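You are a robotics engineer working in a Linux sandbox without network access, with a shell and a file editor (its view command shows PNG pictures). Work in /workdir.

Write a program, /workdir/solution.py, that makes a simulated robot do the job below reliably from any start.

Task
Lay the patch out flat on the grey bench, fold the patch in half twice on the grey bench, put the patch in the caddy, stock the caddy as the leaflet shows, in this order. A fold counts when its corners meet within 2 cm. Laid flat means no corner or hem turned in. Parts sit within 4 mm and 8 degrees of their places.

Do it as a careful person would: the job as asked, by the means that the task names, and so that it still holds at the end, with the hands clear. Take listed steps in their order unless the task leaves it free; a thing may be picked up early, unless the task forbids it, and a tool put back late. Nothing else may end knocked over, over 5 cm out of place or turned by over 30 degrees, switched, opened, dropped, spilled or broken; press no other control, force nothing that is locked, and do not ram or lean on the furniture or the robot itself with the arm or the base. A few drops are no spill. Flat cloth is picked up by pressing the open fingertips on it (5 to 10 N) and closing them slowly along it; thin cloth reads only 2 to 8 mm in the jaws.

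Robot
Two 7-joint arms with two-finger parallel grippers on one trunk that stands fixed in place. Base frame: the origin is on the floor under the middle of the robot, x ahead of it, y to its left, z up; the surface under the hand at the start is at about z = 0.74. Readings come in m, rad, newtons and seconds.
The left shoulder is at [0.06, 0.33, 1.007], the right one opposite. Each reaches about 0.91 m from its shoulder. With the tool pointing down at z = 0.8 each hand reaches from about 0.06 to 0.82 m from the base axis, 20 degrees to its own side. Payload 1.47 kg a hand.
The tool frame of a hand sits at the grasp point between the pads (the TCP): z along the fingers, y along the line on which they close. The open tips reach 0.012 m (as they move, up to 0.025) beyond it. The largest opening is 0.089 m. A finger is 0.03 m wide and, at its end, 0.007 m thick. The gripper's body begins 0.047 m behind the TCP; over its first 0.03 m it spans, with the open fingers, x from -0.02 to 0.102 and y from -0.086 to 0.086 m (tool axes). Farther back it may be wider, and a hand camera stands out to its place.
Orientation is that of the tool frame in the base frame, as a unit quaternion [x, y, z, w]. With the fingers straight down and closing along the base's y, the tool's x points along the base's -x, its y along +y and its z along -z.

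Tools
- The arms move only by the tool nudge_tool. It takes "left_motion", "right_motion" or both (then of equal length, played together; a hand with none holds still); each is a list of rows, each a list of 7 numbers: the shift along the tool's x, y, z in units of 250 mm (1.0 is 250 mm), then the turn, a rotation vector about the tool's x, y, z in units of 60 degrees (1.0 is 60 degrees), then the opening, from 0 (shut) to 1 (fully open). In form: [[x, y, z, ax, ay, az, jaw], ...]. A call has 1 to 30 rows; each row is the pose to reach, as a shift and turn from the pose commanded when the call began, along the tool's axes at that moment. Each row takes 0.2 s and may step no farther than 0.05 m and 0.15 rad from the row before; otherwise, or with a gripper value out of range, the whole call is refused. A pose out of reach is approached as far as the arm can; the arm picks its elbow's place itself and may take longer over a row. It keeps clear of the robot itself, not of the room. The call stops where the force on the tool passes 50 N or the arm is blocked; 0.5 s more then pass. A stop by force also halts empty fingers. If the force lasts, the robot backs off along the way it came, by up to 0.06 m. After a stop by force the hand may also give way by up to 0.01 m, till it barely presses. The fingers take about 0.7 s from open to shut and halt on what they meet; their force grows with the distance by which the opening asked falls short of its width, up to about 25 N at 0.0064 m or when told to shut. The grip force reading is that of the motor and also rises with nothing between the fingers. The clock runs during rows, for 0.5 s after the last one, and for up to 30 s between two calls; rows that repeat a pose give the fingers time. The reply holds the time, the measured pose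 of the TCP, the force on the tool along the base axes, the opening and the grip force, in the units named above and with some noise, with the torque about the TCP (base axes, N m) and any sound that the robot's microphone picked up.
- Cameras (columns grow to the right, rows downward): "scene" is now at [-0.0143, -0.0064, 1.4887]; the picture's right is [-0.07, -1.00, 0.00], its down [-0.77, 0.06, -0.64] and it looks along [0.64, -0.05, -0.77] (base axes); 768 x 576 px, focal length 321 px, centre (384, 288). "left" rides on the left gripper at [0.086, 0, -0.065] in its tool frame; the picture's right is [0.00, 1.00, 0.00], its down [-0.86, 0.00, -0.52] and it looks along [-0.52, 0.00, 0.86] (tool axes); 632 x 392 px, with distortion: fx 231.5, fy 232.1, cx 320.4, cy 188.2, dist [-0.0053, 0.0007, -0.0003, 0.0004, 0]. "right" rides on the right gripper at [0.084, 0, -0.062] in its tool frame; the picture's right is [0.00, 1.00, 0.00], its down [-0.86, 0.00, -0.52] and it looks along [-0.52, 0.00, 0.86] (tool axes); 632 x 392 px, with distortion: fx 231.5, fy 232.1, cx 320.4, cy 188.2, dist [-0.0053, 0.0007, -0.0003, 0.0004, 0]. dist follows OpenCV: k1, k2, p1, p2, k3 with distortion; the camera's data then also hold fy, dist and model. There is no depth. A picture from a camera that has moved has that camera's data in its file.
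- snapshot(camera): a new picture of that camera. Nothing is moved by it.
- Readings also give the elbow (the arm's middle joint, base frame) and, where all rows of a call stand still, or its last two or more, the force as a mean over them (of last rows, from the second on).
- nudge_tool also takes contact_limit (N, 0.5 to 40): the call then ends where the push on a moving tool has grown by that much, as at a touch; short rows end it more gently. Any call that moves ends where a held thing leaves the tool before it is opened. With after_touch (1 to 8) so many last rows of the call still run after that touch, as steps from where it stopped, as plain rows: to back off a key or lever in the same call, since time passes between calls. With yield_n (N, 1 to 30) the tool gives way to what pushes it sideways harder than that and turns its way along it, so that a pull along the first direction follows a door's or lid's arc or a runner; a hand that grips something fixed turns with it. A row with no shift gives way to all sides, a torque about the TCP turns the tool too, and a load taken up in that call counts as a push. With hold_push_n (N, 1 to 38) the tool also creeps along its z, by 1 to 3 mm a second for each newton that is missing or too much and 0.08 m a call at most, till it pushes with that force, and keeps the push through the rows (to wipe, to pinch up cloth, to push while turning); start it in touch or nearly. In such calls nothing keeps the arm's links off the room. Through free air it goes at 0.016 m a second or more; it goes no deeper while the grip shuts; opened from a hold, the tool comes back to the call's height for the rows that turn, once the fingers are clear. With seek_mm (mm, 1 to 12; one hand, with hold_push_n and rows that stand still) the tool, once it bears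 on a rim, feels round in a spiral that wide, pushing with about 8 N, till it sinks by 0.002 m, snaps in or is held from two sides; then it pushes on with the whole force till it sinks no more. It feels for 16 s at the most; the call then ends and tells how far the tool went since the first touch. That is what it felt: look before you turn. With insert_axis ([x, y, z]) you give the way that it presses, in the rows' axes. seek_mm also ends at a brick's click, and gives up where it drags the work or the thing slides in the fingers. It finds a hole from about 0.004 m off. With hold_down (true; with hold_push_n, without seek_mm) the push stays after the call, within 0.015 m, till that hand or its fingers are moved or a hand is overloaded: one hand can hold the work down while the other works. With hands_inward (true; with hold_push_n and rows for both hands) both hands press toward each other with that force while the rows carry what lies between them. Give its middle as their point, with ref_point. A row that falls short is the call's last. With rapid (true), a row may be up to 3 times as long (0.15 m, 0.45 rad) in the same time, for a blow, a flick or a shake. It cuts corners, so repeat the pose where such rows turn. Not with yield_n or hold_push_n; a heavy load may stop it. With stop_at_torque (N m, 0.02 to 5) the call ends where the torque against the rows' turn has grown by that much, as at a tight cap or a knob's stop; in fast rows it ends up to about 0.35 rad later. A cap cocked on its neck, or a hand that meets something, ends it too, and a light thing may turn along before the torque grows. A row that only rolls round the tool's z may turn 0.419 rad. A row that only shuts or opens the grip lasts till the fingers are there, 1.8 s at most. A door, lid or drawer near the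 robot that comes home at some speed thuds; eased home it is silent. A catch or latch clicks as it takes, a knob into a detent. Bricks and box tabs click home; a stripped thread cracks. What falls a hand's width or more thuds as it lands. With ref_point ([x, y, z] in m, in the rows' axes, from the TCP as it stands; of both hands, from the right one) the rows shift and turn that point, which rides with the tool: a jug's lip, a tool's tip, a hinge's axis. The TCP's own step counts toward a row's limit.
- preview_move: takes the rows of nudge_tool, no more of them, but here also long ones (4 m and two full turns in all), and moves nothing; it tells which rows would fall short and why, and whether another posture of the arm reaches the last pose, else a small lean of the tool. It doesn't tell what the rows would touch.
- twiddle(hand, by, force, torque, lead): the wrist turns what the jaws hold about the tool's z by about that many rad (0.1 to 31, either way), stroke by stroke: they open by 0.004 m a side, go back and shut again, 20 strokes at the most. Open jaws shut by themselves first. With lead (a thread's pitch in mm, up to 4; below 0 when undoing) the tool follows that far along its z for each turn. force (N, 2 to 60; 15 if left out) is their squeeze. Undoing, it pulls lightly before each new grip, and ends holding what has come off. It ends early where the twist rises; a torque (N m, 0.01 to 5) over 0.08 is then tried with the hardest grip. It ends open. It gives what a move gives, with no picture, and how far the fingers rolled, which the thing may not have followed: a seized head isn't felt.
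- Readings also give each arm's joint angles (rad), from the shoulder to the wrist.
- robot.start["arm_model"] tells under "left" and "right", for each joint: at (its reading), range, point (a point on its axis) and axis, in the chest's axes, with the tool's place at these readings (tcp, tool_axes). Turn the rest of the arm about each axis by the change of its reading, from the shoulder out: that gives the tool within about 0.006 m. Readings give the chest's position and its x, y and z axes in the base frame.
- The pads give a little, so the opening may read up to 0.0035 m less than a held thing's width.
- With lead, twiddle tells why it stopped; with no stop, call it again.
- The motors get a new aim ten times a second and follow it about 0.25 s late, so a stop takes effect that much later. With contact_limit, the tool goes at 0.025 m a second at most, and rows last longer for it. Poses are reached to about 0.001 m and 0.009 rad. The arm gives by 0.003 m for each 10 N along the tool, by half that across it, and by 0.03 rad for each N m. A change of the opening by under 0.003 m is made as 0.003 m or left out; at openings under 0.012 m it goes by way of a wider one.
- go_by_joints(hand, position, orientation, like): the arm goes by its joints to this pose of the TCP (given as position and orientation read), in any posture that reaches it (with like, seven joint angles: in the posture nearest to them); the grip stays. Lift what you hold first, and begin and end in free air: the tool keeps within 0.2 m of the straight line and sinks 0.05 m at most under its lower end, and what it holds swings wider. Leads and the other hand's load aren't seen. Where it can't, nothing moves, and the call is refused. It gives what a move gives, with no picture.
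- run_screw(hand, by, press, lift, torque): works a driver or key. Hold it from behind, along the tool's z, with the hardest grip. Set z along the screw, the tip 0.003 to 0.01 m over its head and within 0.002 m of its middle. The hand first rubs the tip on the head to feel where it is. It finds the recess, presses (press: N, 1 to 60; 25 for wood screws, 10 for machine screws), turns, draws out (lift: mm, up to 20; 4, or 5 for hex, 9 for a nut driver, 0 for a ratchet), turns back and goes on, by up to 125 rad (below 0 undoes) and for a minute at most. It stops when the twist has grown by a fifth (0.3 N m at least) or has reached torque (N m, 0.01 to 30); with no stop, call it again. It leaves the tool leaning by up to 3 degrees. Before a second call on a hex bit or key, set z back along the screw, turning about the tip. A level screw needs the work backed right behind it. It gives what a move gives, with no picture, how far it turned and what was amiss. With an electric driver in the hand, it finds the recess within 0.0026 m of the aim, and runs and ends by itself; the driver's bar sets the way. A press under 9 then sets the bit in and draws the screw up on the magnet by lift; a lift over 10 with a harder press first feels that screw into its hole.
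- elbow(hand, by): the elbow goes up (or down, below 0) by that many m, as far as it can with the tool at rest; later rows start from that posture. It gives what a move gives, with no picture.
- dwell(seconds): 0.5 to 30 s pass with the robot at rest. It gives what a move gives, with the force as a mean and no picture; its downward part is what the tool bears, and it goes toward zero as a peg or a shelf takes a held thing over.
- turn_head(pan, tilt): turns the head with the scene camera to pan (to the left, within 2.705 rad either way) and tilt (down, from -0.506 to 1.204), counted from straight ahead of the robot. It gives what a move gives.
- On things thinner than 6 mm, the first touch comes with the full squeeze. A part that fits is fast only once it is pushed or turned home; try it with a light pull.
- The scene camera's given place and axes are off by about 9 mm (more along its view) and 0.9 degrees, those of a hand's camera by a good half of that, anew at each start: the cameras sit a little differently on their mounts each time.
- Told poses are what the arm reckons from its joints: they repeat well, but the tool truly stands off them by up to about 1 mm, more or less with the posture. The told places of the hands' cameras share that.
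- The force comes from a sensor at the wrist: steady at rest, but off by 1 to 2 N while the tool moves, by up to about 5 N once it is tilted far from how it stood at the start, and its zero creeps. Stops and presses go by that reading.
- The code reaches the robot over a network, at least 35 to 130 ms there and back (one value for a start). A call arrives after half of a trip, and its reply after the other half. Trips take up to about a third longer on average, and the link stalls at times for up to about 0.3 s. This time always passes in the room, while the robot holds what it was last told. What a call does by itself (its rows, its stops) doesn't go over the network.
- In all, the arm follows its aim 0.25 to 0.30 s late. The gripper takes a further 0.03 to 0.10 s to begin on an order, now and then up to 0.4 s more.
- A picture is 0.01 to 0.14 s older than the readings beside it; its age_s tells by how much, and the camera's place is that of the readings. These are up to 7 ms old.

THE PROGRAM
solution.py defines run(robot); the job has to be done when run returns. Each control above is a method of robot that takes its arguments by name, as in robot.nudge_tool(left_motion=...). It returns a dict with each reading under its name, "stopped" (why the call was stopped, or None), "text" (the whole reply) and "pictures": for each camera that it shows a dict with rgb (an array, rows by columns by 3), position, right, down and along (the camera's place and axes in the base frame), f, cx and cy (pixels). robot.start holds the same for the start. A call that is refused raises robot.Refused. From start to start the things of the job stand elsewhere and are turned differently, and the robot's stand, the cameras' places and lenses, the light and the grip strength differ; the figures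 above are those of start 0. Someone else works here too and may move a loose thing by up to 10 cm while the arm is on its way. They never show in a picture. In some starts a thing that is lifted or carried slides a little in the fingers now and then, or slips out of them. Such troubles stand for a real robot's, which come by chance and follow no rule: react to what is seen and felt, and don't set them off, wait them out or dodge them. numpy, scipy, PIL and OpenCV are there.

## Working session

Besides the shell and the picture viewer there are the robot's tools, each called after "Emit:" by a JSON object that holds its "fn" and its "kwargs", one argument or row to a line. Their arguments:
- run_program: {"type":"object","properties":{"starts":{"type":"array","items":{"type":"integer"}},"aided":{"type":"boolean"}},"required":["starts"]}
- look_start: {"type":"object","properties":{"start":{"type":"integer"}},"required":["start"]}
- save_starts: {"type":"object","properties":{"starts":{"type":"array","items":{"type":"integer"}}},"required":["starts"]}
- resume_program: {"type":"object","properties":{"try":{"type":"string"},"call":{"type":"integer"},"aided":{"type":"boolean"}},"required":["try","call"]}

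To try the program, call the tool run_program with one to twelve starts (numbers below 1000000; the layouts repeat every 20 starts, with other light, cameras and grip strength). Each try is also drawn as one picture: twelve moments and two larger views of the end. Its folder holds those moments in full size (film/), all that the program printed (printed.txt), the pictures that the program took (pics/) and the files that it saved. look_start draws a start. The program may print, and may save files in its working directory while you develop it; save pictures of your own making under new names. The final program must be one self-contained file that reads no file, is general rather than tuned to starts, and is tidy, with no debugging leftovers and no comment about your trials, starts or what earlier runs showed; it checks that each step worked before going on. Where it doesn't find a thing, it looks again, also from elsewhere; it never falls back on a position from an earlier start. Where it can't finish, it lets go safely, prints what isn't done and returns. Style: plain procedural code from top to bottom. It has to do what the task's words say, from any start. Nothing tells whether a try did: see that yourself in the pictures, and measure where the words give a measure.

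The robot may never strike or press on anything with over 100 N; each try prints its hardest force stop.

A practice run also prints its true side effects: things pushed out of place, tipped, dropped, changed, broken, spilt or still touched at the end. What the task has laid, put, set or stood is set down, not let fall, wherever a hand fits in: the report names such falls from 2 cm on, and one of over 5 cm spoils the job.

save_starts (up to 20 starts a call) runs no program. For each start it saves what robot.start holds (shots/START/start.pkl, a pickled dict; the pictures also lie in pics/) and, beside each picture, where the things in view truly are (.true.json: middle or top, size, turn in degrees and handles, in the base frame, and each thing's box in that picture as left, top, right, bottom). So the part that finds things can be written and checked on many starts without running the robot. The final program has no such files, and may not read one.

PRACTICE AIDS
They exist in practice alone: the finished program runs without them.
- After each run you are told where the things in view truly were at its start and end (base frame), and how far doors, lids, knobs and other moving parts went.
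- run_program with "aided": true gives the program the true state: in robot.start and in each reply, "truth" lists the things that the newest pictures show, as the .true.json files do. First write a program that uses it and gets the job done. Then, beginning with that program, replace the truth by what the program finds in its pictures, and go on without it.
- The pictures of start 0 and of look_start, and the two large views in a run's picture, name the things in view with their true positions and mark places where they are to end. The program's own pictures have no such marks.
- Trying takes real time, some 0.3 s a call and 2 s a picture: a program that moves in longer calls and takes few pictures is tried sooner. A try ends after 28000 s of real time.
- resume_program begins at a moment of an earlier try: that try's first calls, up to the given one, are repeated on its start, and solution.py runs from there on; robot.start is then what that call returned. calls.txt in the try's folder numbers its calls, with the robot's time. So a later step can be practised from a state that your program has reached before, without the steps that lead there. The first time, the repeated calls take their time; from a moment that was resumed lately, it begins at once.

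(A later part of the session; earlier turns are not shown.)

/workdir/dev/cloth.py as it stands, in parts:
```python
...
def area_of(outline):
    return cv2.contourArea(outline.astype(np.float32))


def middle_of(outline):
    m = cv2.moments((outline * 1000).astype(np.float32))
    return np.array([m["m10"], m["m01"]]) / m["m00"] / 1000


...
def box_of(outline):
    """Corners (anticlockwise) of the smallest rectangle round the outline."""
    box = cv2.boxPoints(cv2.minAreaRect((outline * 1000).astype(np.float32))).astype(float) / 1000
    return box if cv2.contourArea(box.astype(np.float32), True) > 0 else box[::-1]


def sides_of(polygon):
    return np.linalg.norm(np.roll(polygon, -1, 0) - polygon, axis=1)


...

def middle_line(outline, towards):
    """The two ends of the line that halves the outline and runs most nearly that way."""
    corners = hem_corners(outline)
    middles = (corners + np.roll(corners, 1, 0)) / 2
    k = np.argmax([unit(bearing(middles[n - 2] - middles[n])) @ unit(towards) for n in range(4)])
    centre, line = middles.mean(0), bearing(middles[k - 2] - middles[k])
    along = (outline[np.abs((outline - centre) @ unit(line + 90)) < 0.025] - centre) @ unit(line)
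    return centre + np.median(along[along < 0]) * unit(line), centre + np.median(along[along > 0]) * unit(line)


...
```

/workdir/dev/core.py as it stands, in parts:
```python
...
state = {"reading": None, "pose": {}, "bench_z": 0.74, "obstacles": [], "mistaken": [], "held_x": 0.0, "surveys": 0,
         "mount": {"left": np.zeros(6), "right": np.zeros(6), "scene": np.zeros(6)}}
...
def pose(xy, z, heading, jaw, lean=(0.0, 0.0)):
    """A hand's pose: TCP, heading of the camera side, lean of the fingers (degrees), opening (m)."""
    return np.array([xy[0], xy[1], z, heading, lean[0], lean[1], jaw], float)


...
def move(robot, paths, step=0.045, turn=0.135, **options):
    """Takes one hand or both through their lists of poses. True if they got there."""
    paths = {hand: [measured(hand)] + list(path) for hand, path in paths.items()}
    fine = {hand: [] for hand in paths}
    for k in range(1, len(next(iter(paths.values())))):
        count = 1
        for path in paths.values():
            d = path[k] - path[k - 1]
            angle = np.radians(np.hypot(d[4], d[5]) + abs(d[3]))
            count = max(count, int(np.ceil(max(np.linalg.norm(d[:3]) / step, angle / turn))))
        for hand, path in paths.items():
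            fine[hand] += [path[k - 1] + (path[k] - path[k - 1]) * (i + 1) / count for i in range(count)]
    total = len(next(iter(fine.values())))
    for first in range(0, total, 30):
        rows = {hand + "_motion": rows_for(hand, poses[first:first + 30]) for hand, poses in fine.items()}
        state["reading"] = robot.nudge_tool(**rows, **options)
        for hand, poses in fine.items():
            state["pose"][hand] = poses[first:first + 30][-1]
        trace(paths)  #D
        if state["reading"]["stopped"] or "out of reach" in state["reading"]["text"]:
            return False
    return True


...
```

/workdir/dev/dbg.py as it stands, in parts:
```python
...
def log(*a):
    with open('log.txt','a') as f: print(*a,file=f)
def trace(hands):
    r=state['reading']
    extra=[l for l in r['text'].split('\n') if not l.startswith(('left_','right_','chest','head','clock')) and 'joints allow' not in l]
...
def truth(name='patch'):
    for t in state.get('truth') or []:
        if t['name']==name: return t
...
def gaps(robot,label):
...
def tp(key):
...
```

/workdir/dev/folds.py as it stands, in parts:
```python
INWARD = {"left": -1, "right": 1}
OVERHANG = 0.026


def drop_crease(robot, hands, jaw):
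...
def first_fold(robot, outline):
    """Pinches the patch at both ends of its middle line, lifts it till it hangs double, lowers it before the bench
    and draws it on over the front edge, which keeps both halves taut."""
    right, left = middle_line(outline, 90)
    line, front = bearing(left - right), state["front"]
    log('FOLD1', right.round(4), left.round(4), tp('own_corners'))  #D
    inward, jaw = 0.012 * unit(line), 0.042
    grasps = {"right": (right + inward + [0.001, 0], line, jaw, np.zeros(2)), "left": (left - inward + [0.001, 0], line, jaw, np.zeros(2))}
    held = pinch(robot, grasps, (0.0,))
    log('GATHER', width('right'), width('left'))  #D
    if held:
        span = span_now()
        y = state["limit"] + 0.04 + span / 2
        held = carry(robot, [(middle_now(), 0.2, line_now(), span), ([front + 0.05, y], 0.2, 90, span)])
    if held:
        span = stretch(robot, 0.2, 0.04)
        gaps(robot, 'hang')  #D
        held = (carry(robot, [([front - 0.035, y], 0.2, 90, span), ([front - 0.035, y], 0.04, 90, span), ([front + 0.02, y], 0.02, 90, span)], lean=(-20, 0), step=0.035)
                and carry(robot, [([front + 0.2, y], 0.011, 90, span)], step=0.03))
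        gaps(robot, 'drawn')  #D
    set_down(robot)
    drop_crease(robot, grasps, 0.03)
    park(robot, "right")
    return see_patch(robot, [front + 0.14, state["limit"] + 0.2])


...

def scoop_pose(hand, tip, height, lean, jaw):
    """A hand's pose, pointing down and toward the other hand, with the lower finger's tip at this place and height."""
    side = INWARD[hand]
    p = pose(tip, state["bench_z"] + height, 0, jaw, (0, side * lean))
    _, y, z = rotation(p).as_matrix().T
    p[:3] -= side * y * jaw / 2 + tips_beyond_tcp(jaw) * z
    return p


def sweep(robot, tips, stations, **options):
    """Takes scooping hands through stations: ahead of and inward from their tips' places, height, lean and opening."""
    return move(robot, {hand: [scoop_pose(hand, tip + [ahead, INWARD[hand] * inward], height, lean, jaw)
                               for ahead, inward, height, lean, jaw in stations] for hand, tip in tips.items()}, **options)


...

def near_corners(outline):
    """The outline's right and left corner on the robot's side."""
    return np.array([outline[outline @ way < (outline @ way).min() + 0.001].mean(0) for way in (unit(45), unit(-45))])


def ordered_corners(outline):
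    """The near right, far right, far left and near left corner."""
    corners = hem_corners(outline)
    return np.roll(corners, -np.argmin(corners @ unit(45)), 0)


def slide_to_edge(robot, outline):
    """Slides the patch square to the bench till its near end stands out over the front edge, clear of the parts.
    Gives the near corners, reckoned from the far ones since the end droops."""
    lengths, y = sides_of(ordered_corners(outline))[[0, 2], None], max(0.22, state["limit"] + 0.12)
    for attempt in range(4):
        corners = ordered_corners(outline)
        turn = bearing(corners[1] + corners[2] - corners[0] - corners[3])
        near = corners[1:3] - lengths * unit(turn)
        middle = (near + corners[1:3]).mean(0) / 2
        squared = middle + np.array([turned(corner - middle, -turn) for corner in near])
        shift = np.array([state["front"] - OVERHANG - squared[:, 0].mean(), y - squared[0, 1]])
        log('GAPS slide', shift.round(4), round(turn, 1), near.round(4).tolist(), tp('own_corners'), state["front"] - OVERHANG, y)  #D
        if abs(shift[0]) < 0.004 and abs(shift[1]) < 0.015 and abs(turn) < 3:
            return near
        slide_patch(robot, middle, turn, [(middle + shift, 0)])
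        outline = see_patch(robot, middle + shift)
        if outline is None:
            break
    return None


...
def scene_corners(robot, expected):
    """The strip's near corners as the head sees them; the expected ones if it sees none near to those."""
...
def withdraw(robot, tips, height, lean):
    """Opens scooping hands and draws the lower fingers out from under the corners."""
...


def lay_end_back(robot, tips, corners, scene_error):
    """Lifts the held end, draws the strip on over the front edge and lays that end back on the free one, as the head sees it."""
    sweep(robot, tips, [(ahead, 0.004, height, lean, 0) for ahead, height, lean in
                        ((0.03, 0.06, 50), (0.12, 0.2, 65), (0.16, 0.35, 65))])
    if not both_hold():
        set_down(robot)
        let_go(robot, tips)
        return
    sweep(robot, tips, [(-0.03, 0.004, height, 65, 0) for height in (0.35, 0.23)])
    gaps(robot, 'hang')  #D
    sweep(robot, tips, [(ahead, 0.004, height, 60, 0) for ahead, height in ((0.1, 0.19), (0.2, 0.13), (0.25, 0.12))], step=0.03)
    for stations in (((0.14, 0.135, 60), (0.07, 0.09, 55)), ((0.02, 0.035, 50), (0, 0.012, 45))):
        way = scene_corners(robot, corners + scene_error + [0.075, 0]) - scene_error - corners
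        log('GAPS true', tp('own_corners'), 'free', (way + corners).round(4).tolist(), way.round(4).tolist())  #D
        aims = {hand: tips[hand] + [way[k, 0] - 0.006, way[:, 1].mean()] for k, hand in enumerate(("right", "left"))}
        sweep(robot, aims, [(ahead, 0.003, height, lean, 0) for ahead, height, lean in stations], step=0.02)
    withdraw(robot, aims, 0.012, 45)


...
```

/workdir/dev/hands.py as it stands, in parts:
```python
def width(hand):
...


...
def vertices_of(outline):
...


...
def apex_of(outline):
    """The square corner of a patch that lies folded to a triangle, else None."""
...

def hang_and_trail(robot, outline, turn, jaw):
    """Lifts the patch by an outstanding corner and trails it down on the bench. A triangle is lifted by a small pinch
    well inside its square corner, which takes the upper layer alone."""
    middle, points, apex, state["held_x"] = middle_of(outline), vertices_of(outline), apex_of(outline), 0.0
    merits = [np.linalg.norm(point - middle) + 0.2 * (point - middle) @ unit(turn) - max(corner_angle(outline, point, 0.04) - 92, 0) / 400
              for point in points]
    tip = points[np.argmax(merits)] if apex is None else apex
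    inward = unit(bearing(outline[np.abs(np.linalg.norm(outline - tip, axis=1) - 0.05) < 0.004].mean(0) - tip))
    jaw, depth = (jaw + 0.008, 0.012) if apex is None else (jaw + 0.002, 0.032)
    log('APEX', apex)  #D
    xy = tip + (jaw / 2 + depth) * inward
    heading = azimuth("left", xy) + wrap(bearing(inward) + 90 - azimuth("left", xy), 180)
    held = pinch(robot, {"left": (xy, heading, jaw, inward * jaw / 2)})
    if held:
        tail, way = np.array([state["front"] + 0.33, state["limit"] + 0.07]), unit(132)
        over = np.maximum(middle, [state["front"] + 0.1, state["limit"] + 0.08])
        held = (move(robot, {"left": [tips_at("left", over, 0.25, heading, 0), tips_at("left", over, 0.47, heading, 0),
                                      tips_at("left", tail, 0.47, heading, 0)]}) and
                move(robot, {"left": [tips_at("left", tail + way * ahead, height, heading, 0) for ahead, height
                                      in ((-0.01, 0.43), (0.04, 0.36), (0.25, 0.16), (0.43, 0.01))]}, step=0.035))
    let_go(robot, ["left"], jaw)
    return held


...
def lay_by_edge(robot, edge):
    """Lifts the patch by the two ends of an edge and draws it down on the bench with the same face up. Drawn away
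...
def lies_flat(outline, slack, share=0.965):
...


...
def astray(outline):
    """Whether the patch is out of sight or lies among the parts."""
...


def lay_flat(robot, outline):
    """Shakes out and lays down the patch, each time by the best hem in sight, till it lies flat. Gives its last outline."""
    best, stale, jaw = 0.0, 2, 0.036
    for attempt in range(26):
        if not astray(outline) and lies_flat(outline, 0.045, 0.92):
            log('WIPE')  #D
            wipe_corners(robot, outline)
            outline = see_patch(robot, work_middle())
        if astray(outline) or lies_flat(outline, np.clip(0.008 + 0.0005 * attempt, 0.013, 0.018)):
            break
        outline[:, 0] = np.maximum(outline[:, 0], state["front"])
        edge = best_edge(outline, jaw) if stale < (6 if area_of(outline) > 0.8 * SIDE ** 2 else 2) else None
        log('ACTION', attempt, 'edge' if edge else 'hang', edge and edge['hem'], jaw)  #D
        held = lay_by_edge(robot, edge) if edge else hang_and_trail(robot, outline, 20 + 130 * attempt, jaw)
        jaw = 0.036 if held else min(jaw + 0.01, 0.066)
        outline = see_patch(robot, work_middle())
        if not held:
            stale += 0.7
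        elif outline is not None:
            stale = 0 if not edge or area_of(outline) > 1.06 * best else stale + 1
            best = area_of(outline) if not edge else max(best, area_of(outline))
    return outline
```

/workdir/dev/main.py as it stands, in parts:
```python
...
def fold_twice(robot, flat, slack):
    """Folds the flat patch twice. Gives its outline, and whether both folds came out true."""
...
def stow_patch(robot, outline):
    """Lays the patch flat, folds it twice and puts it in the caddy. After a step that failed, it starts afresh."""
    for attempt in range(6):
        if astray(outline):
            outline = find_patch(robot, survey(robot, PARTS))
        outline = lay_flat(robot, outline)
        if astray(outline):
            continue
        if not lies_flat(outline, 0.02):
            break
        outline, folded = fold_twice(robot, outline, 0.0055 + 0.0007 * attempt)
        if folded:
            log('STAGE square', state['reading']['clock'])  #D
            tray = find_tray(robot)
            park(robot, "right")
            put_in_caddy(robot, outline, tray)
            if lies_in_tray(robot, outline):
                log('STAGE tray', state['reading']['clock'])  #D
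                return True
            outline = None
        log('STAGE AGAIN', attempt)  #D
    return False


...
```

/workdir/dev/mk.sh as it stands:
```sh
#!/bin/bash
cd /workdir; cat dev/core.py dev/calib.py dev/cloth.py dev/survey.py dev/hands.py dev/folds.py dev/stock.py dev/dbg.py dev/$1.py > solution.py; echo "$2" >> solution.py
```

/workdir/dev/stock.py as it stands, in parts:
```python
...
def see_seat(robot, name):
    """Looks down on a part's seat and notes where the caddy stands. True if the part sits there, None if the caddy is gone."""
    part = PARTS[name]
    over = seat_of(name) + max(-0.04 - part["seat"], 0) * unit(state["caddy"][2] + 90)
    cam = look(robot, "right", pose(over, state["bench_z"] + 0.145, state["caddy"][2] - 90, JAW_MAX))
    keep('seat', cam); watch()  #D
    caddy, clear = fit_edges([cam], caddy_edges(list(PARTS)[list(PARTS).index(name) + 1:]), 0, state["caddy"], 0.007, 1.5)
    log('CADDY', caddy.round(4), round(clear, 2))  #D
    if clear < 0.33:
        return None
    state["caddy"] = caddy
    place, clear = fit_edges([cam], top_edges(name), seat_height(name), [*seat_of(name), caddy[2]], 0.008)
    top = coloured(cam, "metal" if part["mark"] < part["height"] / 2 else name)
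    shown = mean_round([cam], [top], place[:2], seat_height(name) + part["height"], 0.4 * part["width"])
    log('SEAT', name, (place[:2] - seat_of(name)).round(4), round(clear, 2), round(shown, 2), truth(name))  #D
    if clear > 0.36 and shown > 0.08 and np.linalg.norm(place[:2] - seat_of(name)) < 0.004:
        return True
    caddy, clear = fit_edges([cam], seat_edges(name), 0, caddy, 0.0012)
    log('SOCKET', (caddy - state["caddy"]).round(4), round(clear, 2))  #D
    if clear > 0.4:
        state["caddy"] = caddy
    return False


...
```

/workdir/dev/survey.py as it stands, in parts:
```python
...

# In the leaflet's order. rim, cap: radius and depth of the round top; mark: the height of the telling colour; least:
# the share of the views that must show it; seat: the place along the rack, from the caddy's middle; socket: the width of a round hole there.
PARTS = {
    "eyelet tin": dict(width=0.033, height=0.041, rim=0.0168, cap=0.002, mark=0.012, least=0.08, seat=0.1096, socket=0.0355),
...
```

```bash
cd /workdir/dev; cp folds.py folds_052.py; cp main.py main_052.py; cp hands.py hands_052.py
python3 - <<'E'
def sub(f,a,b,n=1):
    s=open(f).read(); assert s.count(a)>=1,(f,a); open(f,'w').write(s.replace(a,b) if n==0 else s.replace(a,b,n))
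for least,cover,seat in (('0.08','0.4','0.1096'),('0.55','0.3','0.0725'),('0.1','0.4','0.0381'),('0.25','0.4','0.0041'),('0.4','0.07','-0.0254'),('0.2','0.15','-0.0565'),('0.15','0.25','-0.1026')):
    sub('survey.py','least=%s, seat=%s'%(least,seat),'least=%s, cover=%s, seat=%s'%(least,cover,seat))
sub('survey.py','''# In the leaflet's order. rim, cap: radius and depth of the round top; mark: the height of the telling colour; least:
# the share of the views that must show it; seat: the place along the rack, from the caddy's middle; socket: the width of a round hole there.''',
'''# In the leaflet's order. rim, cap: radius and depth of the round top; mark: the height of the telling colour; least:
# the share of the views that must show it; cover: the share of its top that must show its colour once it sits;
# seat: the place along the rack, from the caddy's middle; socket: the width of a round hole there.''')
sub('stock.py','shown > 0.08','shown > part["cover"]')
# peel
sub('hands.py','''def hang_and_trail(robot, outline, turn, jaw):
    """Lifts the patch by an outstanding corner and trails it down on the bench. A triangle is lifted by a small pinch
    well inside its square corner, which takes the upper layer alone."""
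    middle, points, apex, state["held_x"] = middle_of(outline), vertices_of(outline), apex_of(outline), 0.0
''','''def hang_and_trail(robot, outline, turn, jaw, apex):
    """Lifts the patch by an outstanding corner and trails it down on the bench. Where it lies folded, it is lifted by a
    small pinch well inside the apex at which the layers lie open, which takes the upper layer alone."""
    middle, points, state["held_x"] = middle_of(outline), vertices_of(outline), 0.0
''')
sub('hands.py','def lay_flat(robot, outline):','def lay_flat(robot, outline, folded):')
sub('hands.py','''        held = lay_by_edge(robot, edge) if edge else hang_and_trail(robot, outline, 20 + 130 * attempt, jaw)
''','''        apex = near_corners(outline)[0] if folded and area_of(outline) > 0.92 * np.prod(sides_of(box_of(outline))[:2]) else apex_of(outline)
        held = lay_by_edge(robot, edge) if edge else hang_and_trail(robot, outline, 20 + 130 * attempt, jaw, apex)
        folded = folded and not held
''')
sub('hands.py','''    if held:
        tail, way''','''    log('GATHER hang', width('left'))  #D
    if held:
        tail, way''')
s=open('folds.py').read()
i=s.index('def near_corners'); j=s.index('def ordered_corners'); k=s.index('def slide_to_edge')
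open('cloth.py','r')
c=open('cloth.py').read(); m=c.index('def middle_line')
open('cloth.py','w').write(c[:m]+s[i:k]+c[m:]); open('folds.py','w').write(s[:i]+s[k:])
# skew and roll
sub('folds.py','''    grasps = {"right": (right + inward + [0.001, 0], line, jaw, np.zeros(2)), "left": (left - inward + [0.001, 0], line, jaw, np.zeros(2))}''',
'''    grasps = {"right": (right + inward + [SKEW[0], 0], line, jaw, np.zeros(2)), "left": (left - inward + [SKEW[1], 0], line, jaw, np.zeros(2))}''')
sub('folds.py','OVERHANG = 0.026\n','OVERHANG = 0.026\nSKEW = [-0.002, 0.002]\n')
sub('folds.py','def scoop_pose(hand, tip, height, lean, jaw):','def scoop_pose(hand, tip, height, lean, jaw, roll=0):')
sub('folds.py','p = pose(tip, state["bench_z"] + height, 0, jaw, (0, side * lean))','p = pose(tip, state["bench_z"] + height, -side * roll, jaw, (0, side * lean))')
sub('folds.py','''[scoop_pose(hand, tip + [ahead, INWARD[hand] * inward], height, lean, jaw)
                               for ahead, inward, height, lean, jaw in stations]''','''[scoop_pose(hand, tip + [ahead, INWARD[hand] * inward], *stance)
                               for ahead, inward, *stance in stations]''')
sub('main.py','outline = lay_flat(robot, outline)','outline = lay_flat(robot, outline, attempt > 0)')
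sub('core.py','        trace(paths)  #D\n','        trace(paths); cap()  #D\n')
open('dbg.py','a').write('''CAP=[1e9]
def cap():
    if time.time()-_T0>CAP[0]:
        CAP[0]=1e9; raise RuntimeError('time cap')
''')
E
cat > exp29.py <<'E'
exec(r'''
@@MAIN@@
''')
def lay_end_back(robot, tips, corners, scene_error):
    sweep(robot, tips, [(ahead, 0.004, height, lean, 0, roll) for ahead, height, lean, roll in ((0.03, 0.06, 50, 10), (0.12, 0.2, 65, 45), (0.16, 0.35, 65, 60))])
    for k,roll in enumerate((60,0,60)):
        if k: sweep(robot, tips, [(0.22, 0.004, 0.24, 65, 0, roll), (0.16, 0.004, 0.35, 65, 0, roll)])
        sweep(robot, tips, [(-0.03, 0.004, height, 65, 0, roll) for height in (0.35, 0.23)])
        gaps(robot, 'hang')
        sweep(robot, tips, [(ahead, 0.004, height, 60, 0, roll) for ahead, height in ((0.1, 0.19), (0.2, 0.13), (0.25, 0.12))], step=0.03)
        if k<2: scene_corners(robot, corners + scene_error + [0.075, 0]); log('GAPS true', tp('own_corners'))
    for stations in (((0.14, 0.135, 60, 30), (0.07, 0.09, 55, 0)), ((0.02, 0.035, 50, 0), (0, 0.012, 45, 0))):
        way = scene_corners(robot, corners + scene_error + [0.075, 0]) - scene_error - corners
        log('GAPS true', tp('own_corners'), 'free', (way + corners).round(4).tolist(), way.round(4).tolist())
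        aims = {hand: tips[hand] + [way[k, 0] - 0.006, way[:, 1].mean()] for k, hand in enumerate(("right", "left"))}
        sweep(robot, aims, [(ahead, 0.003, height, lean, 0, roll) for ahead, height, lean, roll in stations], step=0.02)
    withdraw(robot, aims, 0.012, 45)

def stow_patch(robot, outline):
    CAP[0]=3100
    n=int(round(1000*truth('grey bench')['top'][1]/50))
    if np.random.default_rng(int(1e4*abs(robot.start['left_position'][0]))).random()<0.3: SKEW[:]=[0.001,0.001]
    log('SKEW',SKEW)
    for attempt in range(3):
        outline = lay_flat(robot, outline, attempt > 0)
        if astray(outline) or not lies_flat(outline, 0.02): break
        outline, folded = fold_twice(robot, outline, 0.012)
        log('STAGE AGAIN')
    return False
E
python3 - <<'E'
s=open('/workdir/dev/exp29.py').read()
s=open('/workdir/dev/main.py').read()+s[s.index("def lay_end_back"):].replace("    n=int(round(1000*truth('grey bench')['top'][1]/50))\n","")
open('/workdir/dev/exp29.py','w').write(s)
E
./mk.sh exp29; cd ..; python3 - <<'E'
g={}; exec(open('solution.py').read(),g)
import numpy as np
g['state']['front']=.22
for h in ('left','right'):
    p=g['scoop_pose'](h,np.array([.2,.2]),.12,60,0,60); print(h,p.round(3),g['rotation'](p).as_matrix().T.round(2).tolist())
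E
```

```text
left [  0.2     0.221   0.872  60.      0.    -60.      0.   ] [[0.5, 0.43, -0.75], [0.87, -0.25, 0.43], [0.0, -0.87, -0.5]]
right [  0.2     0.179   0.872 -60.      0.     60.      0.   ] [[0.5, -0.43, -0.75], [-0.87, -0.25, -0.43], [-0.0, 0.87, -0.5]]
```

Emit:
{"fn": "run_program", "kwargs": {
  "starts": [180,181,182,184,185,186,187,189,191,194,196,198],
  "aided": true
}}

```text
start 180: the program ran to its end; ended at 993 s after 451 calls; force stops 0; side effects: none; picture: runs/053_start180/film.png
truly, at the start (base frame, m): patch middle [0.494, 0.177, 0.756], its own corners [[0.485, 0.185, 0.741], [0.413, 0.145, 0.766], [0.468, 0.237, 0.756], [0.613, 0.271, 0.742]], 25% lying open; grey bench top [0.675, -0.05, 0.74], turned -90.0 degrees; caddy top [0.493, -0.38, 0.746], turned -90.0 degrees; eyelet tin middle [0.5, -0.199, 0.76], turned 160.0 degrees; needle case middle [0.546, 0.004, 0.771], turned 176.0 degrees; twine spool middle [0.394, -0.042, 0.768], turned -51.0 degrees; beeswax block middle [0.393, 0.045, 0.761], turned 118.0 degrees; pole splint middle [0.388, -0.172, 0.773], turned -68.0 degrees; seam sealer bottle middle [0.526, -0.126, 0.775], turned -56.0 degrees; patch tape roll middle [0.643, -0.086, 0.755], turned -87.0 degrees; caddy middle [0.525, -0.38, 0.762], turned -90.0 degrees; leaflet middle [0.917, -0.248, 0.873], turned -89.0 degrees
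truly, at the end (base frame, m): patch middle [0.53, 0.281, 0.741], its own corners [[0.369, 0.122, 0.741], [0.398, 0.439, 0.747], [0.69, 0.442, 0.741], [0.682, 0.113, 0.745]], 99% lying open; grey bench top [0.675, -0.05, 0.74], turned -90.0 degrees; caddy top [0.493, -0.38, 0.746], turned -90.0 degrees; eyelet tin middle [0.5, -0.199, 0.76], turned 160.0 degrees; needle case middle [0.546, 0.004, 0.771], turned 176.0 degrees; twine spool middle [0.394, -0.042, 0.768], turned -51.0 degrees; beeswax block middle [0.393, 0.045, 0.761], turned 118.0 degrees; pole splint middle [0.388, -0.172, 0.773], turned -68.0 degrees; seam sealer bottle middle [0.526, -0.126, 0.775], turned -56.0 degrees; patch tape roll middle [0.643, -0.086, 0.755], turned -87.0 degrees; caddy middle [0.525, -0.38, 0.762], turned -90.0 degrees
Stopped by: time cap
Not done: the patch does not lie folded twice in the caddy.
Not done: these parts are not in their seats: eyelet tin, needle case, twine spool, beeswax block, pole splint, seam sealer bottle, patch tape roll

start 181: the program ran to its end; ended at 880 s after 443 calls; force stops 0; side effects: none; picture: runs/053_start181/film.png
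truly, at the start (base frame, m): patch middle [0.472, 0.204, 0.758], its own corners [[0.459, 0.22, 0.741], [0.395, 0.153, 0.761], [0.431, 0.244, 0.76], [0.558, 0.289, 0.741]], 24% lying open; grey bench top [0.625, -0.1, 0.74], turned -90.0 degrees; caddy top [0.443, -0.43, 0.746], turned -90.0 degrees; eyelet tin middle [0.288, -0.298, 0.76], turned -111.0 degrees; needle case middle [0.478, -0.045, 0.771], turned 81.0 degrees; twine spool middle [0.316, -0.188, 0.768], turned 140.0 degrees; beeswax block middle [0.519, -0.195, 0.761], turned -178.0 degrees; pole splint middle [0.464, -0.13, 0.773], turned -53.0 degrees; seam sealer bottle middle [0.651, -0.198, 0.775], turned -32.0 degrees; patch tape roll middle [0.427, -0.19, 0.755], turned -143.0 degrees; caddy middle [0.475, -0.43, 0.762], turned -90.0 degrees; leaflet middle [0.804, -0.177, 0.873], turned -85.0 degrees
truly, at the end (base frame, m): patch middle [0.422, 0.258, 0.762], its own corners [[0.426, 0.321, 0.754], [0.406, 0.289, 0.742], [0.42, 0.254, 0.741], [0.433, 0.229, 0.741]], 17% lying open; grey bench top [0.625, -0.1, 0.74], turned -90.0 degrees; caddy top [0.443, -0.43, 0.746], turned -90.0 degrees; eyelet tin middle [0.288, -0.298, 0.76], turned -111.0 degrees; needle case middle [0.478, -0.045, 0.771], turned 81.0 degrees; twine spool middle [0.316, -0.188, 0.768], turned 140.0 degrees; beeswax block middle [0.519, -0.195, 0.761], turned -178.0 degrees; pole splint middle [0.464, -0.13, 0.773], turned -53.0 degrees; seam sealer bottle middle [0.651, -0.198, 0.775], turned -32.0 degrees; patch tape roll middle [0.427, -0.19, 0.755], turned -143.0 degrees; caddy middle [0.475, -0.43, 0.762], turned -90.0 degrees
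Stopped by: time cap
Not done: the patch does not lie folded twice in the caddy.
Not done: these parts are not in their seats: eyelet tin, needle case, twine spool, beeswax block, pole splint, seam sealer bottle, patch tape roll

start 182: the program ran to its end; ended at 821 s after 410 calls; force stops 0; side effects: none; picture: runs/053_start182/film.png
truly, at the start (base frame, m): patch middle [0.409, 0.189, 0.759], its own corners [[0.412, 0.188, 0.741], [0.367, 0.093, 0.781], [0.359, 0.221, 0.793], [0.435, 0.341, 0.741]], 24% lying open; grey bench top [0.625, -0.15, 0.74], turned -90.0 degrees; caddy top [0.443, -0.48, 0.746], turned -90.0 degrees; eyelet tin middle [0.328, -0.207, 0.76], turned -159.0 degrees; needle case middle [0.495, -0.084, 0.771], turned -53.0 degrees; twine spool middle [0.558, -0.225, 0.768], turned -32.0 degrees; beeswax block middle [0.48, -0.22, 0.761], turned 9.0 degrees; pole splint middle [0.462, -0.304, 0.773], turned -68.0 degrees; seam sealer bottle middle [0.567, -0.276, 0.775], turned -97.0 degrees; patch tape roll middle [0.65, -0.251, 0.755], turned -7.0 degrees; caddy middle [0.475, -0.48, 0.762], turned -90.0 degrees
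truly, at the end (base frame, m): patch middle [0.514, 0.244, 0.744], its own corners [[0.615, 0.103, 0.741], [0.646, 0.37, 0.752], [0.362, 0.402, 0.742], [0.431, 0.108, 0.741]], 78% lying open; grey bench top [0.625, -0.15, 0.74], turned -90.0 degrees; caddy top [0.443, -0.48, 0.746], turned -90.0 degrees; eyelet tin middle [0.328, -0.207, 0.76], turned -159.0 degrees; needle case middle [0.495, -0.084, 0.771], turned -53.0 degrees; twine spool middle [0.558, -0.225, 0.768], turned -32.0 degrees; beeswax block middle [0.48, -0.22, 0.761], turned 9.0 degrees; pole splint middle [0.462, -0.304, 0.773], turned -68.0 degrees; seam sealer bottle middle [0.567, -0.276, 0.775], turned -97.0 degrees; patch tape roll middle [0.65, -0.251, 0.755], turned -7.0 degrees; caddy middle [0.475, -0.48, 0.762], turned -90.0 degrees
Stopped by: time cap
Not done: the patch does not lie folded twice in the caddy.
Not done: these parts are not in their seats: eyelet tin, needle case, twine spool, beeswax block, pole splint, seam sealer bottle, patch tape roll

start 184: the program ran to its end; ended at 865 s after 426 calls; force stops 0; side effects: none; picture: runs/053_start184/film.png
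truly, at the start (base frame, m): patch middle [0.528, 0.185, 0.758], its own corners [[0.528, 0.189, 0.741], [0.459, 0.133, 0.754], [0.498, 0.233, 0.784], [0.603, 0.302, 0.741]], 23% lying open; grey bench top [0.625, -0.05, 0.74], turned -90.0 degrees; caddy top [0.443, -0.38, 0.746], turned -90.0 degrees; eyelet tin middle [0.691, -0.098, 0.76], turned 45.0 degrees; needle case middle [0.619, -0.052, 0.771], turned -26.0 degrees; twine spool middle [0.584, 0.004, 0.768], turned -85.0 degrees; beeswax block middle [0.433, -0.172, 0.761], turned 9.0 degrees; pole splint middle [0.511, -0.221, 0.773], turned -88.0 degrees; seam sealer bottle middle [0.305, -0.095, 0.775], turned -106.0 degrees; patch tape roll middle [0.631, -0.184, 0.755], turned 83.0 degrees; caddy middle [0.475, -0.38, 0.762], turned -90.0 degrees
truly, at the end (base frame, m): patch middle [0.457, 0.25, 0.742], its own corners [[0.598, 0.081, 0.752], [0.616, 0.41, 0.741], [0.307, 0.416, 0.744], [0.297, 0.102, 0.742]], 96% lying open; grey bench top [0.625, -0.05, 0.74], turned -90.0 degrees; caddy top [0.443, -0.38, 0.746], turned -90.0 degrees; eyelet tin middle [0.691, -0.098, 0.76], turned 45.0 degrees; needle case middle [0.619, -0.052, 0.771], turned -26.0 degrees; twine spool middle [0.58, 0.001, 0.768], turned -80.0 degrees; beeswax block middle [0.433, -0.172, 0.761], turned 9.0 degrees; pole splint middle [0.511, -0.221, 0.773], turned -88.0 degrees; seam sealer bottle middle [0.305, -0.095, 0.775], turned -106.0 degrees; patch tape roll middle [0.631, -0.184, 0.755], turned 83.0 degrees; caddy middle [0.475, -0.38, 0.762], turned -90.0 degrees
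Stopped by: time cap
Not done: the patch does not lie folded twice in the caddy.
Not done: these parts are not in their seats: eyelet tin, needle case, twine spool, beeswax block, pole splint, seam sealer bottle, patch tape roll

start 185: the program ran to its end; ended at 851 s after 408 calls; force stops 0; side effects: none; picture: runs/053_start185/film.png
truly, at the start (base frame, m): patch middle [0.474, 0.249, 0.758], its own corners [[0.485, 0.244, 0.741], [0.433, 0.161, 0.766], [0.427, 0.28, 0.783], [0.509, 0.396, 0.741]], 24% lying open; grey bench top [0.575, -0.05, 0.74], turned -90.0 degrees; caddy top [0.393, -0.38, 0.746], turned -90.0 degrees; eyelet tin middle [0.485, -0.13, 0.76], turned -136.0 degrees; needle case middle [0.415, -0.004, 0.771], turned -67.0 degrees; twine spool middle [0.328, -0.158, 0.768], turned -150.0 degrees; beeswax block middle [0.412, -0.133, 0.761], turned 103.0 degrees; pole splint middle [0.433, -0.189, 0.773], turned -63.0 degrees; seam sealer bottle middle [0.323, -0.024, 0.775], turned 53.0 degrees; patch tape roll middle [0.485, -0.016, 0.755], turned 147.0 degrees; caddy middle [0.425, -0.38, 0.762], turned -90.0 degrees; leaflet middle [0.747, -0.183, 0.873], turned -95.0 degrees
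truly, at the end (base frame, m): patch middle [0.518, 0.306, 0.747], its own corners [[0.435, 0.235, 0.742], [0.54, 0.107, 0.741], [0.38, 0.35, 0.743], [0.564, 0.436, 0.762]], 43% lying open; grey bench top [0.575, -0.05, 0.74], turned -90.0 degrees; caddy top [0.393, -0.38, 0.746], turned -90.0 degrees; eyelet tin middle [0.485, -0.13, 0.76], turned -136.0 degrees; needle case middle [0.415, -0.004, 0.771], turned -67.0 degrees; twine spool middle [0.328, -0.158, 0.768], turned -150.0 degrees; beeswax block middle [0.412, -0.133, 0.761], turned 103.0 degrees; pole splint middle [0.433, -0.189, 0.773], turned -63.0 degrees; seam sealer bottle middle [0.323, -0.024, 0.775], turned 53.0 degrees; patch tape roll middle [0.485, -0.016, 0.755], turned 147.0 degrees; caddy middle [0.425, -0.38, 0.762], turned -90.0 degrees
Stopped by: time cap
Not done: the patch does not lie folded twice in the caddy.
Not done: these parts are not in their seats: eyelet tin, needle case, twine spool, beeswax block, pole splint, seam sealer bottle, patch tape roll

start 186: the program ran to its end; ended at 854 s after 421 calls; force stops 0; side effects: none; picture: runs/053_start186/film.png
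truly, at the start (base frame, m): patch middle [0.402, 0.377, 0.758], its own corners [[0.411, 0.371, 0.741], [0.358, 0.282, 0.761], [0.35, 0.399, 0.791], [0.475, 0.485, 0.741]], 24% lying open; grey bench top [0.575, 0.05, 0.74], turned -90.0 degrees; caddy top [0.393, -0.28, 0.746], turned -90.0 degrees; eyelet tin middle [0.24, -0.136, 0.76], turned 0.0 degrees; needle case middle [0.37, -0.034, 0.771], turned 168.0 degrees; twine spool middle [0.42, -0.054, 0.768], turned -62.0 degrees; beeswax block middle [0.535, -0.014, 0.761], turned -37.0 degrees; pole splint middle [0.313, -0.109, 0.773], turned -93.0 degrees; seam sealer bottle middle [0.26, -0.08, 0.775], turned 42.0 degrees; patch tape roll middle [0.352, 0.079, 0.755], turned 28.0 degrees; caddy middle [0.425, -0.28, 0.762], turned -90.0 degrees
truly, at the end (base frame, m): patch middle [0.403, 0.293, 0.743], its own corners [[0.565, 0.437, 0.741], [0.48, 0.134, 0.741], [0.248, 0.13, 0.741], [0.259, 0.458, 0.741]], 86% lying open; grey bench top [0.575, 0.05, 0.74], turned -90.0 degrees; caddy top [0.393, -0.28, 0.746], turned -90.0 degrees; eyelet tin middle [0.24, -0.136, 0.76], turned 0.0 degrees; needle case middle [0.37, -0.034, 0.771], turned 168.0 degrees; twine spool middle [0.42, -0.054, 0.768], turned -62.0 degrees; beeswax block middle [0.535, -0.014, 0.761], turned -37.0 degrees; pole splint middle [0.313, -0.109, 0.773], turned -93.0 degrees; seam sealer bottle middle [0.26, -0.08, 0.775], turned 42.0 degrees; patch tape roll middle [0.352, 0.079, 0.755], turned 28.0 degrees; caddy middle [0.425, -0.28, 0.762], turned -90.0 degrees
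Stopped by: time cap
Not done: the patch does not lie folded twice in the caddy.
Not done: these parts are not in their seats: eyelet tin, needle case, twine spool, beeswax block, pole splint, seam sealer bottle, patch tape roll

start 187: the program ran to its end; ended at 882 s after 417 calls; force stops 0; side effects: none; picture: runs/053_start187/film.png
truly, at the start (base frame, m): patch middle [0.401, 0.213, 0.762], its own corners [[0.393, 0.223, 0.741], [0.321, 0.15, 0.772], [0.363, 0.206, 0.804], [0.527, 0.302, 0.742]], 23% lying open; grey bench top [0.575, -0.05, 0.74], turned -90.0 degrees; caddy top [0.393, -0.38, 0.746], turned -90.0 degrees; eyelet tin middle [0.521, -0.182, 0.76], turned 57.0 degrees; needle case middle [0.413, -0.069, 0.771], turned -149.0 degrees; twine spool middle [0.338, -0.131, 0.768], turned 158.0 degrees; beeswax block middle [0.289, 0.02, 0.761], turned 22.0 degrees; pole splint middle [0.343, -0.209, 0.773], turned -75.0 degrees; seam sealer bottle middle [0.46, -0.141, 0.775], turned 117.0 degrees; patch tape roll middle [0.49, -0.049, 0.755], turned -45.0 degrees; caddy middle [0.425, -0.38, 0.762], turned -90.0 degrees
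truly, at the end (base frame, m): patch middle [0.39, 0.271, 0.765], its own corners [[0.408, 0.252, 0.741], [0.391, 0.252, 0.741], [0.371, 0.331, 0.741], [0.365, 0.26, 0.746]], 17% lying open; grey bench top [0.575, -0.05, 0.74], turned -90.0 degrees; caddy top [0.393, -0.38, 0.746], turned -90.0 degrees; eyelet tin middle [0.521, -0.182, 0.76], turned 57.0 degrees; needle case middle [0.413, -0.069, 0.771], turned -149.0 degrees; twine spool middle [0.338, -0.131, 0.768], turned 158.0 degrees; beeswax block middle [0.289, 0.02, 0.761], turned 22.0 degrees; pole splint middle [0.343, -0.209, 0.773], turned -75.0 degrees; seam sealer bottle middle [0.46, -0.141, 0.775], turned 117.0 degrees; patch tape roll middle [0.49, -0.049, 0.755], turned -45.0 degrees; caddy middle [0.425, -0.38, 0.762], turned -90.0 degrees
Stopped by: time cap
Not done: the patch does not lie folded twice in the caddy.
Not done: these parts are not in their seats: eyelet tin, needle case, twine spool, beeswax block, pole splint, seam sealer bottle, patch tape roll

start 189: the program ran to its end; ended at 818 s after 380 calls; force stops 0; side effects: none; picture: runs/053_start189/film.png
truly, at the start (base frame, m): patch middle [0.406, 0.264, 0.759], its own corners [[0.398, 0.271, 0.741], [0.368, 0.184, 0.755], [0.359, 0.314, 0.773], [0.427, 0.409, 0.741]], 24% lying open; grey bench top [0.625, -0.05, 0.74], turned -90.0 degrees; caddy top [0.443, -0.38, 0.746], turned -90.0 degrees; eyelet tin middle [0.615, -0.056, 0.76], turned 145.0 degrees; needle case middle [0.42, 0.044, 0.771], turned 37.0 degrees; twine spool middle [0.404, -0.03, 0.768], turned -22.0 degrees; beeswax block middle [0.299, -0.21, 0.761], turned 158.0 degrees; pole splint middle [0.358, -0.161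, 0.773], turned -117.0 degrees; seam sealer bottle middle [0.434, -0.173, 0.775], turned 110.0 degrees; patch tape roll middle [0.517, -0.2, 0.755], turned 145.0 degrees; caddy middle [0.475, -0.38, 0.762], turned -90.0 degrees
truly, at the end (base frame, m): patch middle [0.59, 0.315, 0.746], its own corners [[0.467, 0.191, 0.746], [0.607, 0.435, 0.741], [0.516, 0.433, 0.751], [0.606, 0.148, 0.75]], 46% lying open; grey bench top [0.625, -0.05, 0.74], turned -90.0 degrees; caddy top [0.443, -0.38, 0.746], turned -90.0 degrees; eyelet tin middle [0.615, -0.056, 0.76], turned 145.0 degrees; needle case middle [0.42, 0.044, 0.771], turned 37.0 degrees; twine spool middle [0.404, -0.03, 0.768], turned -22.0 degrees; beeswax block middle [0.299, -0.21, 0.761], turned 158.0 degrees; pole splint middle [0.358, -0.161, 0.773], turned -117.0 degrees; seam sealer bottle middle [0.434, -0.173, 0.775], turned 110.0 degrees; patch tape roll middle [0.517, -0.2, 0.755], turned 145.0 degrees; caddy middle [0.475, -0.38, 0.762], turned -90.0 degrees
Stopped by: time cap
Not done: the patch does not lie folded twice in the caddy.
Not done: these parts are not in their seats: eyelet tin, needle case, twine spool, beeswax block, pole splint, seam sealer bottle, patch tape roll

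start 191: the program ran to its end; ended at 874 s after 431 calls; force stops 0; side effects: none; picture: runs/053_start191/film.png
truly, at the start (base frame, m): patch middle [0.444, 0.194, 0.76], its own corners [[0.441, 0.196, 0.741], [0.364, 0.146, 0.755], [0.396, 0.167, 0.787], [0.564, 0.295, 0.741]], 24% lying open; grey bench top [0.575, -0.15, 0.74], turned -90.0 degrees; caddy top [0.393, -0.48, 0.746], turned -90.0 degrees; eyelet tin middle [0.277, -0.131, 0.76], turned 49.0 degrees; needle case middle [0.423, -0.077, 0.771], turned 100.0 degrees; twine spool middle [0.448, -0.17, 0.768], turned 146.0 degrees; beeswax block middle [0.414, -0.227, 0.761], turned 179.0 degrees; pole splint middle [0.356, -0.301, 0.773], turned -98.0 degrees; seam sealer bottle middle [0.54, -0.203, 0.775], turned 168.0 degrees; patch tape roll middle [0.436, -0.296, 0.755], turned 93.0 degrees; caddy middle [0.425, -0.48, 0.762], turned -90.0 degrees; leaflet middle [0.728, -0.293, 0.873], turned -101.0 degrees
truly, at the end (base frame, m): patch middle [0.426, 0.217, 0.743], its own corners [[0.243, 0.086, 0.741], [0.561, 0.056, 0.764], [0.592, 0.354, 0.747], [0.297, 0.393, 0.741]], 93% lying open; grey bench top [0.575, -0.15, 0.74], turned -90.0 degrees; caddy top [0.393, -0.48, 0.746], turned -90.0 degrees; eyelet tin middle [0.277, -0.131, 0.76], turned 49.0 degrees; needle case middle [0.423, -0.077, 0.771], turned 100.0 degrees; twine spool middle [0.448, -0.17, 0.768], turned 146.0 degrees; beeswax block middle [0.414, -0.227, 0.761], turned 179.0 degrees; pole splint middle [0.356, -0.301, 0.773], turned -98.0 degrees; seam sealer bottle middle [0.54, -0.203, 0.775], turned 168.0 degrees; patch tape roll middle [0.436, -0.296, 0.755], turned 93.0 degrees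; caddy middle [0.425, -0.48, 0.762], turned -90.0 degrees
Not done: the patch does not lie folded twice in the caddy.
Not done: these parts are not in their seats: eyelet tin, needle case, twine spool, beeswax block, pole splint, seam sealer bottle, patch tape roll

start 194: the program ran to its end; ended at 843 s after 414 calls; force stops 0; side effects: none; picture: runs/053_start194/film.png
truly, at the start (base frame, m): patch middle [0.551, 0.197, 0.76], its own corners [[0.537, 0.212, 0.741], [0.488, 0.137, 0.754], [0.534, 0.246, 0.792], [0.615, 0.328, 0.742]], 23% lying open; grey bench top [0.675, -0.05, 0.74], turned -90.0 degrees; caddy top [0.493, -0.38, 0.746], turned -90.0 degrees; eyelet tin middle [0.665, -0.077, 0.76], turned -92.0 degrees; needle case middle [0.357, -0.083, 0.771], turned -55.0 degrees; twine spool middle [0.5, -0.194, 0.768], turned -145.0 degrees; beeswax block middle [0.483, -0.123, 0.761], turned -34.0 degrees; pole splint middle [0.406, -0.197, 0.773], turned -108.0 degrees; seam sealer bottle middle [0.405, -0.043, 0.775], turned 86.0 degrees; patch tape roll middle [0.594, -0.073, 0.755], turned -169.0 degrees; caddy middle [0.525, -0.38, 0.762], turned -90.0 degrees
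truly, at the end (base frame, m): patch middle [0.528, 0.243, 0.742], its own corners [[0.372, 0.409, 0.746], [0.375, 0.082, 0.752], [0.686, 0.08, 0.741], [0.672, 0.407, 0.741]], 98% lying open; grey bench top [0.675, -0.05, 0.74], turned -90.0 degrees; caddy top [0.493, -0.38, 0.746], turned -90.0 degrees; eyelet tin middle [0.665, -0.077, 0.76], turned -92.0 degrees; needle case middle [0.357, -0.083, 0.771], turned -55.0 degrees; twine spool middle [0.5, -0.194, 0.768], turned -145.0 degrees; beeswax block middle [0.483, -0.123, 0.761], turned -34.0 degrees; pole splint middle [0.406, -0.197, 0.773], turned -108.0 degrees; seam sealer bottle middle [0.405, -0.043, 0.775], turned 86.0 degrees; patch tape roll middle [0.594, -0.073, 0.755], turned -169.0 degrees; caddy middle [0.525, -0.38, 0.762], turned -90.0 degrees
Stopped by: time cap
Not done: the patch does not lie folded twice in the caddy.
Not done: these parts are not in their seats: eyelet tin, needle case, twine spool, beeswax block, pole splint, seam sealer bottle, patch tape roll

start 196: the program ran to its end; ended at 886 s after 440 calls; force stops 0; side effects: none; picture: runs/053_start196/film.png
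truly, at the start (base frame, m): patch middle [0.47, 0.207, 0.758], its own corners [[0.459, 0.217, 0.741], [0.411, 0.141, 0.752], [0.433, 0.258, 0.758], [0.534, 0.342, 0.741]], 24% lying open; grey bench top [0.625, -0.15, 0.74], turned -90.0 degrees; caddy top [0.443, -0.48, 0.746], turned -90.0 degrees; eyelet tin middle [0.555, -0.276, 0.76], turned -36.0 degrees; needle case middle [0.381, -0.243, 0.771], turned -18.0 degrees; twine spool middle [0.42, -0.147, 0.768], turned 122.0 degrees; beeswax block middle [0.459, -0.257, 0.761], turned -141.0 degrees; pole splint middle [0.496, -0.181, 0.773], turned -119.0 degrees; seam sealer bottle middle [0.363, -0.186, 0.775], turned -18.0 degrees; patch tape roll middle [0.547, -0.116, 0.755], turned -18.0 degrees; caddy middle [0.475, -0.48, 0.762], turned -90.0 degrees
truly, at the end (base frame, m): patch middle [0.549, 0.298, 0.745], its own corners [[0.402, 0.413, 0.744], [0.533, 0.149, 0.741], [0.491, 0.193, 0.75], [0.591, 0.487, 0.752]], 55% lying open; grey bench top [0.625, -0.15, 0.74], turned -90.0 degrees; caddy top [0.443, -0.48, 0.746], turned -90.0 degrees; eyelet tin middle [0.555, -0.276, 0.76], turned -36.0 degrees; needle case middle [0.381, -0.243, 0.771], turned -18.0 degrees; twine spool middle [0.42, -0.147, 0.768], turned 122.0 degrees; beeswax block middle [0.459, -0.257, 0.761], turned -141.0 degrees; pole splint middle [0.496, -0.181, 0.773], turned -119.0 degrees; seam sealer bottle middle [0.363, -0.186, 0.775], turned -18.0 degrees; patch tape roll middle [0.547, -0.116, 0.755], turned -18.0 degrees; caddy middle [0.475, -0.48, 0.762], turned -90.0 degrees
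Stopped by: time cap
Not done: the patch does not lie folded twice in the caddy.
Not done: these parts are not in their seats: eyelet tin, needle case, twine spool, beeswax block, pole splint, seam sealer bottle, patch tape roll

start 198: the program ran to its end; ended at 852 s after 401 calls; force stops 0; side effects: none; picture: runs/053_start198/film.png
truly, at the start (base frame, m): patch middle [0.429, 0.191, 0.76], its own corners [[0.421, 0.198, 0.741], [0.334, 0.158, 0.761], [0.401, 0.238, 0.773], [0.538, 0.213, 0.742]], 23% lying open; grey bench top [0.575, -0.05, 0.74], turned -90.0 degrees; caddy top [0.393, -0.38, 0.746], turned -90.0 degrees; eyelet tin middle [0.534, -0.071, 0.76], turned -82.0 degrees; needle case middle [0.512, 0.0, 0.771], turned -99.0 degrees; twine spool middle [0.338, -0.113, 0.768], turned 36.0 degrees; beeswax block middle [0.33, -0.058, 0.761], turned -12.0 degrees; pole splint middle [0.411, -0.129, 0.773], turned -124.0 degrees; seam sealer bottle middle [0.464, -0.145, 0.775], turned 109.0 degrees; patch tape roll middle [0.53, -0.188, 0.755], turned -56.0 degrees; leaflet middle [0.74, -0.138, 0.873], turned -87.0 degrees; caddy middle [0.425, -0.38, 0.762], turned -90.0 degrees
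truly, at the end (base frame, m): patch middle [0.348, 0.3, 0.742], its own corners [[0.269, 0.143, 0.743], [0.269, 0.147, 0.744], [0.268, 0.458, 0.742], [0.27, 0.454, 0.741]], 50% lying open; grey bench top [0.575, -0.05, 0.74], turned -90.0 degrees; caddy top [0.393, -0.38, 0.746], turned -90.0 degrees; eyelet tin middle [0.534, -0.071, 0.76], turned -82.0 degrees; needle case middle [0.512, 0.0, 0.771], turned -99.0 degrees; twine spool middle [0.338, -0.113, 0.768], turned 36.0 degrees; beeswax block middle [0.33, -0.058, 0.761], turned -12.0 degrees; pole splint middle [0.411, -0.129, 0.773], turned -124.0 degrees; seam sealer bottle middle [0.464, -0.145, 0.775], turned 109.0 degrees; patch tape roll middle [0.53, -0.188, 0.755], turned -56.0 degrees; caddy middle [0.425, -0.38, 0.762], turned -90.0 degrees
Stopped by: time cap
Not done: the patch does not lie folded twice in the caddy.
Not done: these parts are not in their seats: eyelet tin, needle case, twine spool, beeswax block, pole splint, seam sealer bottle, patch tape roll
```

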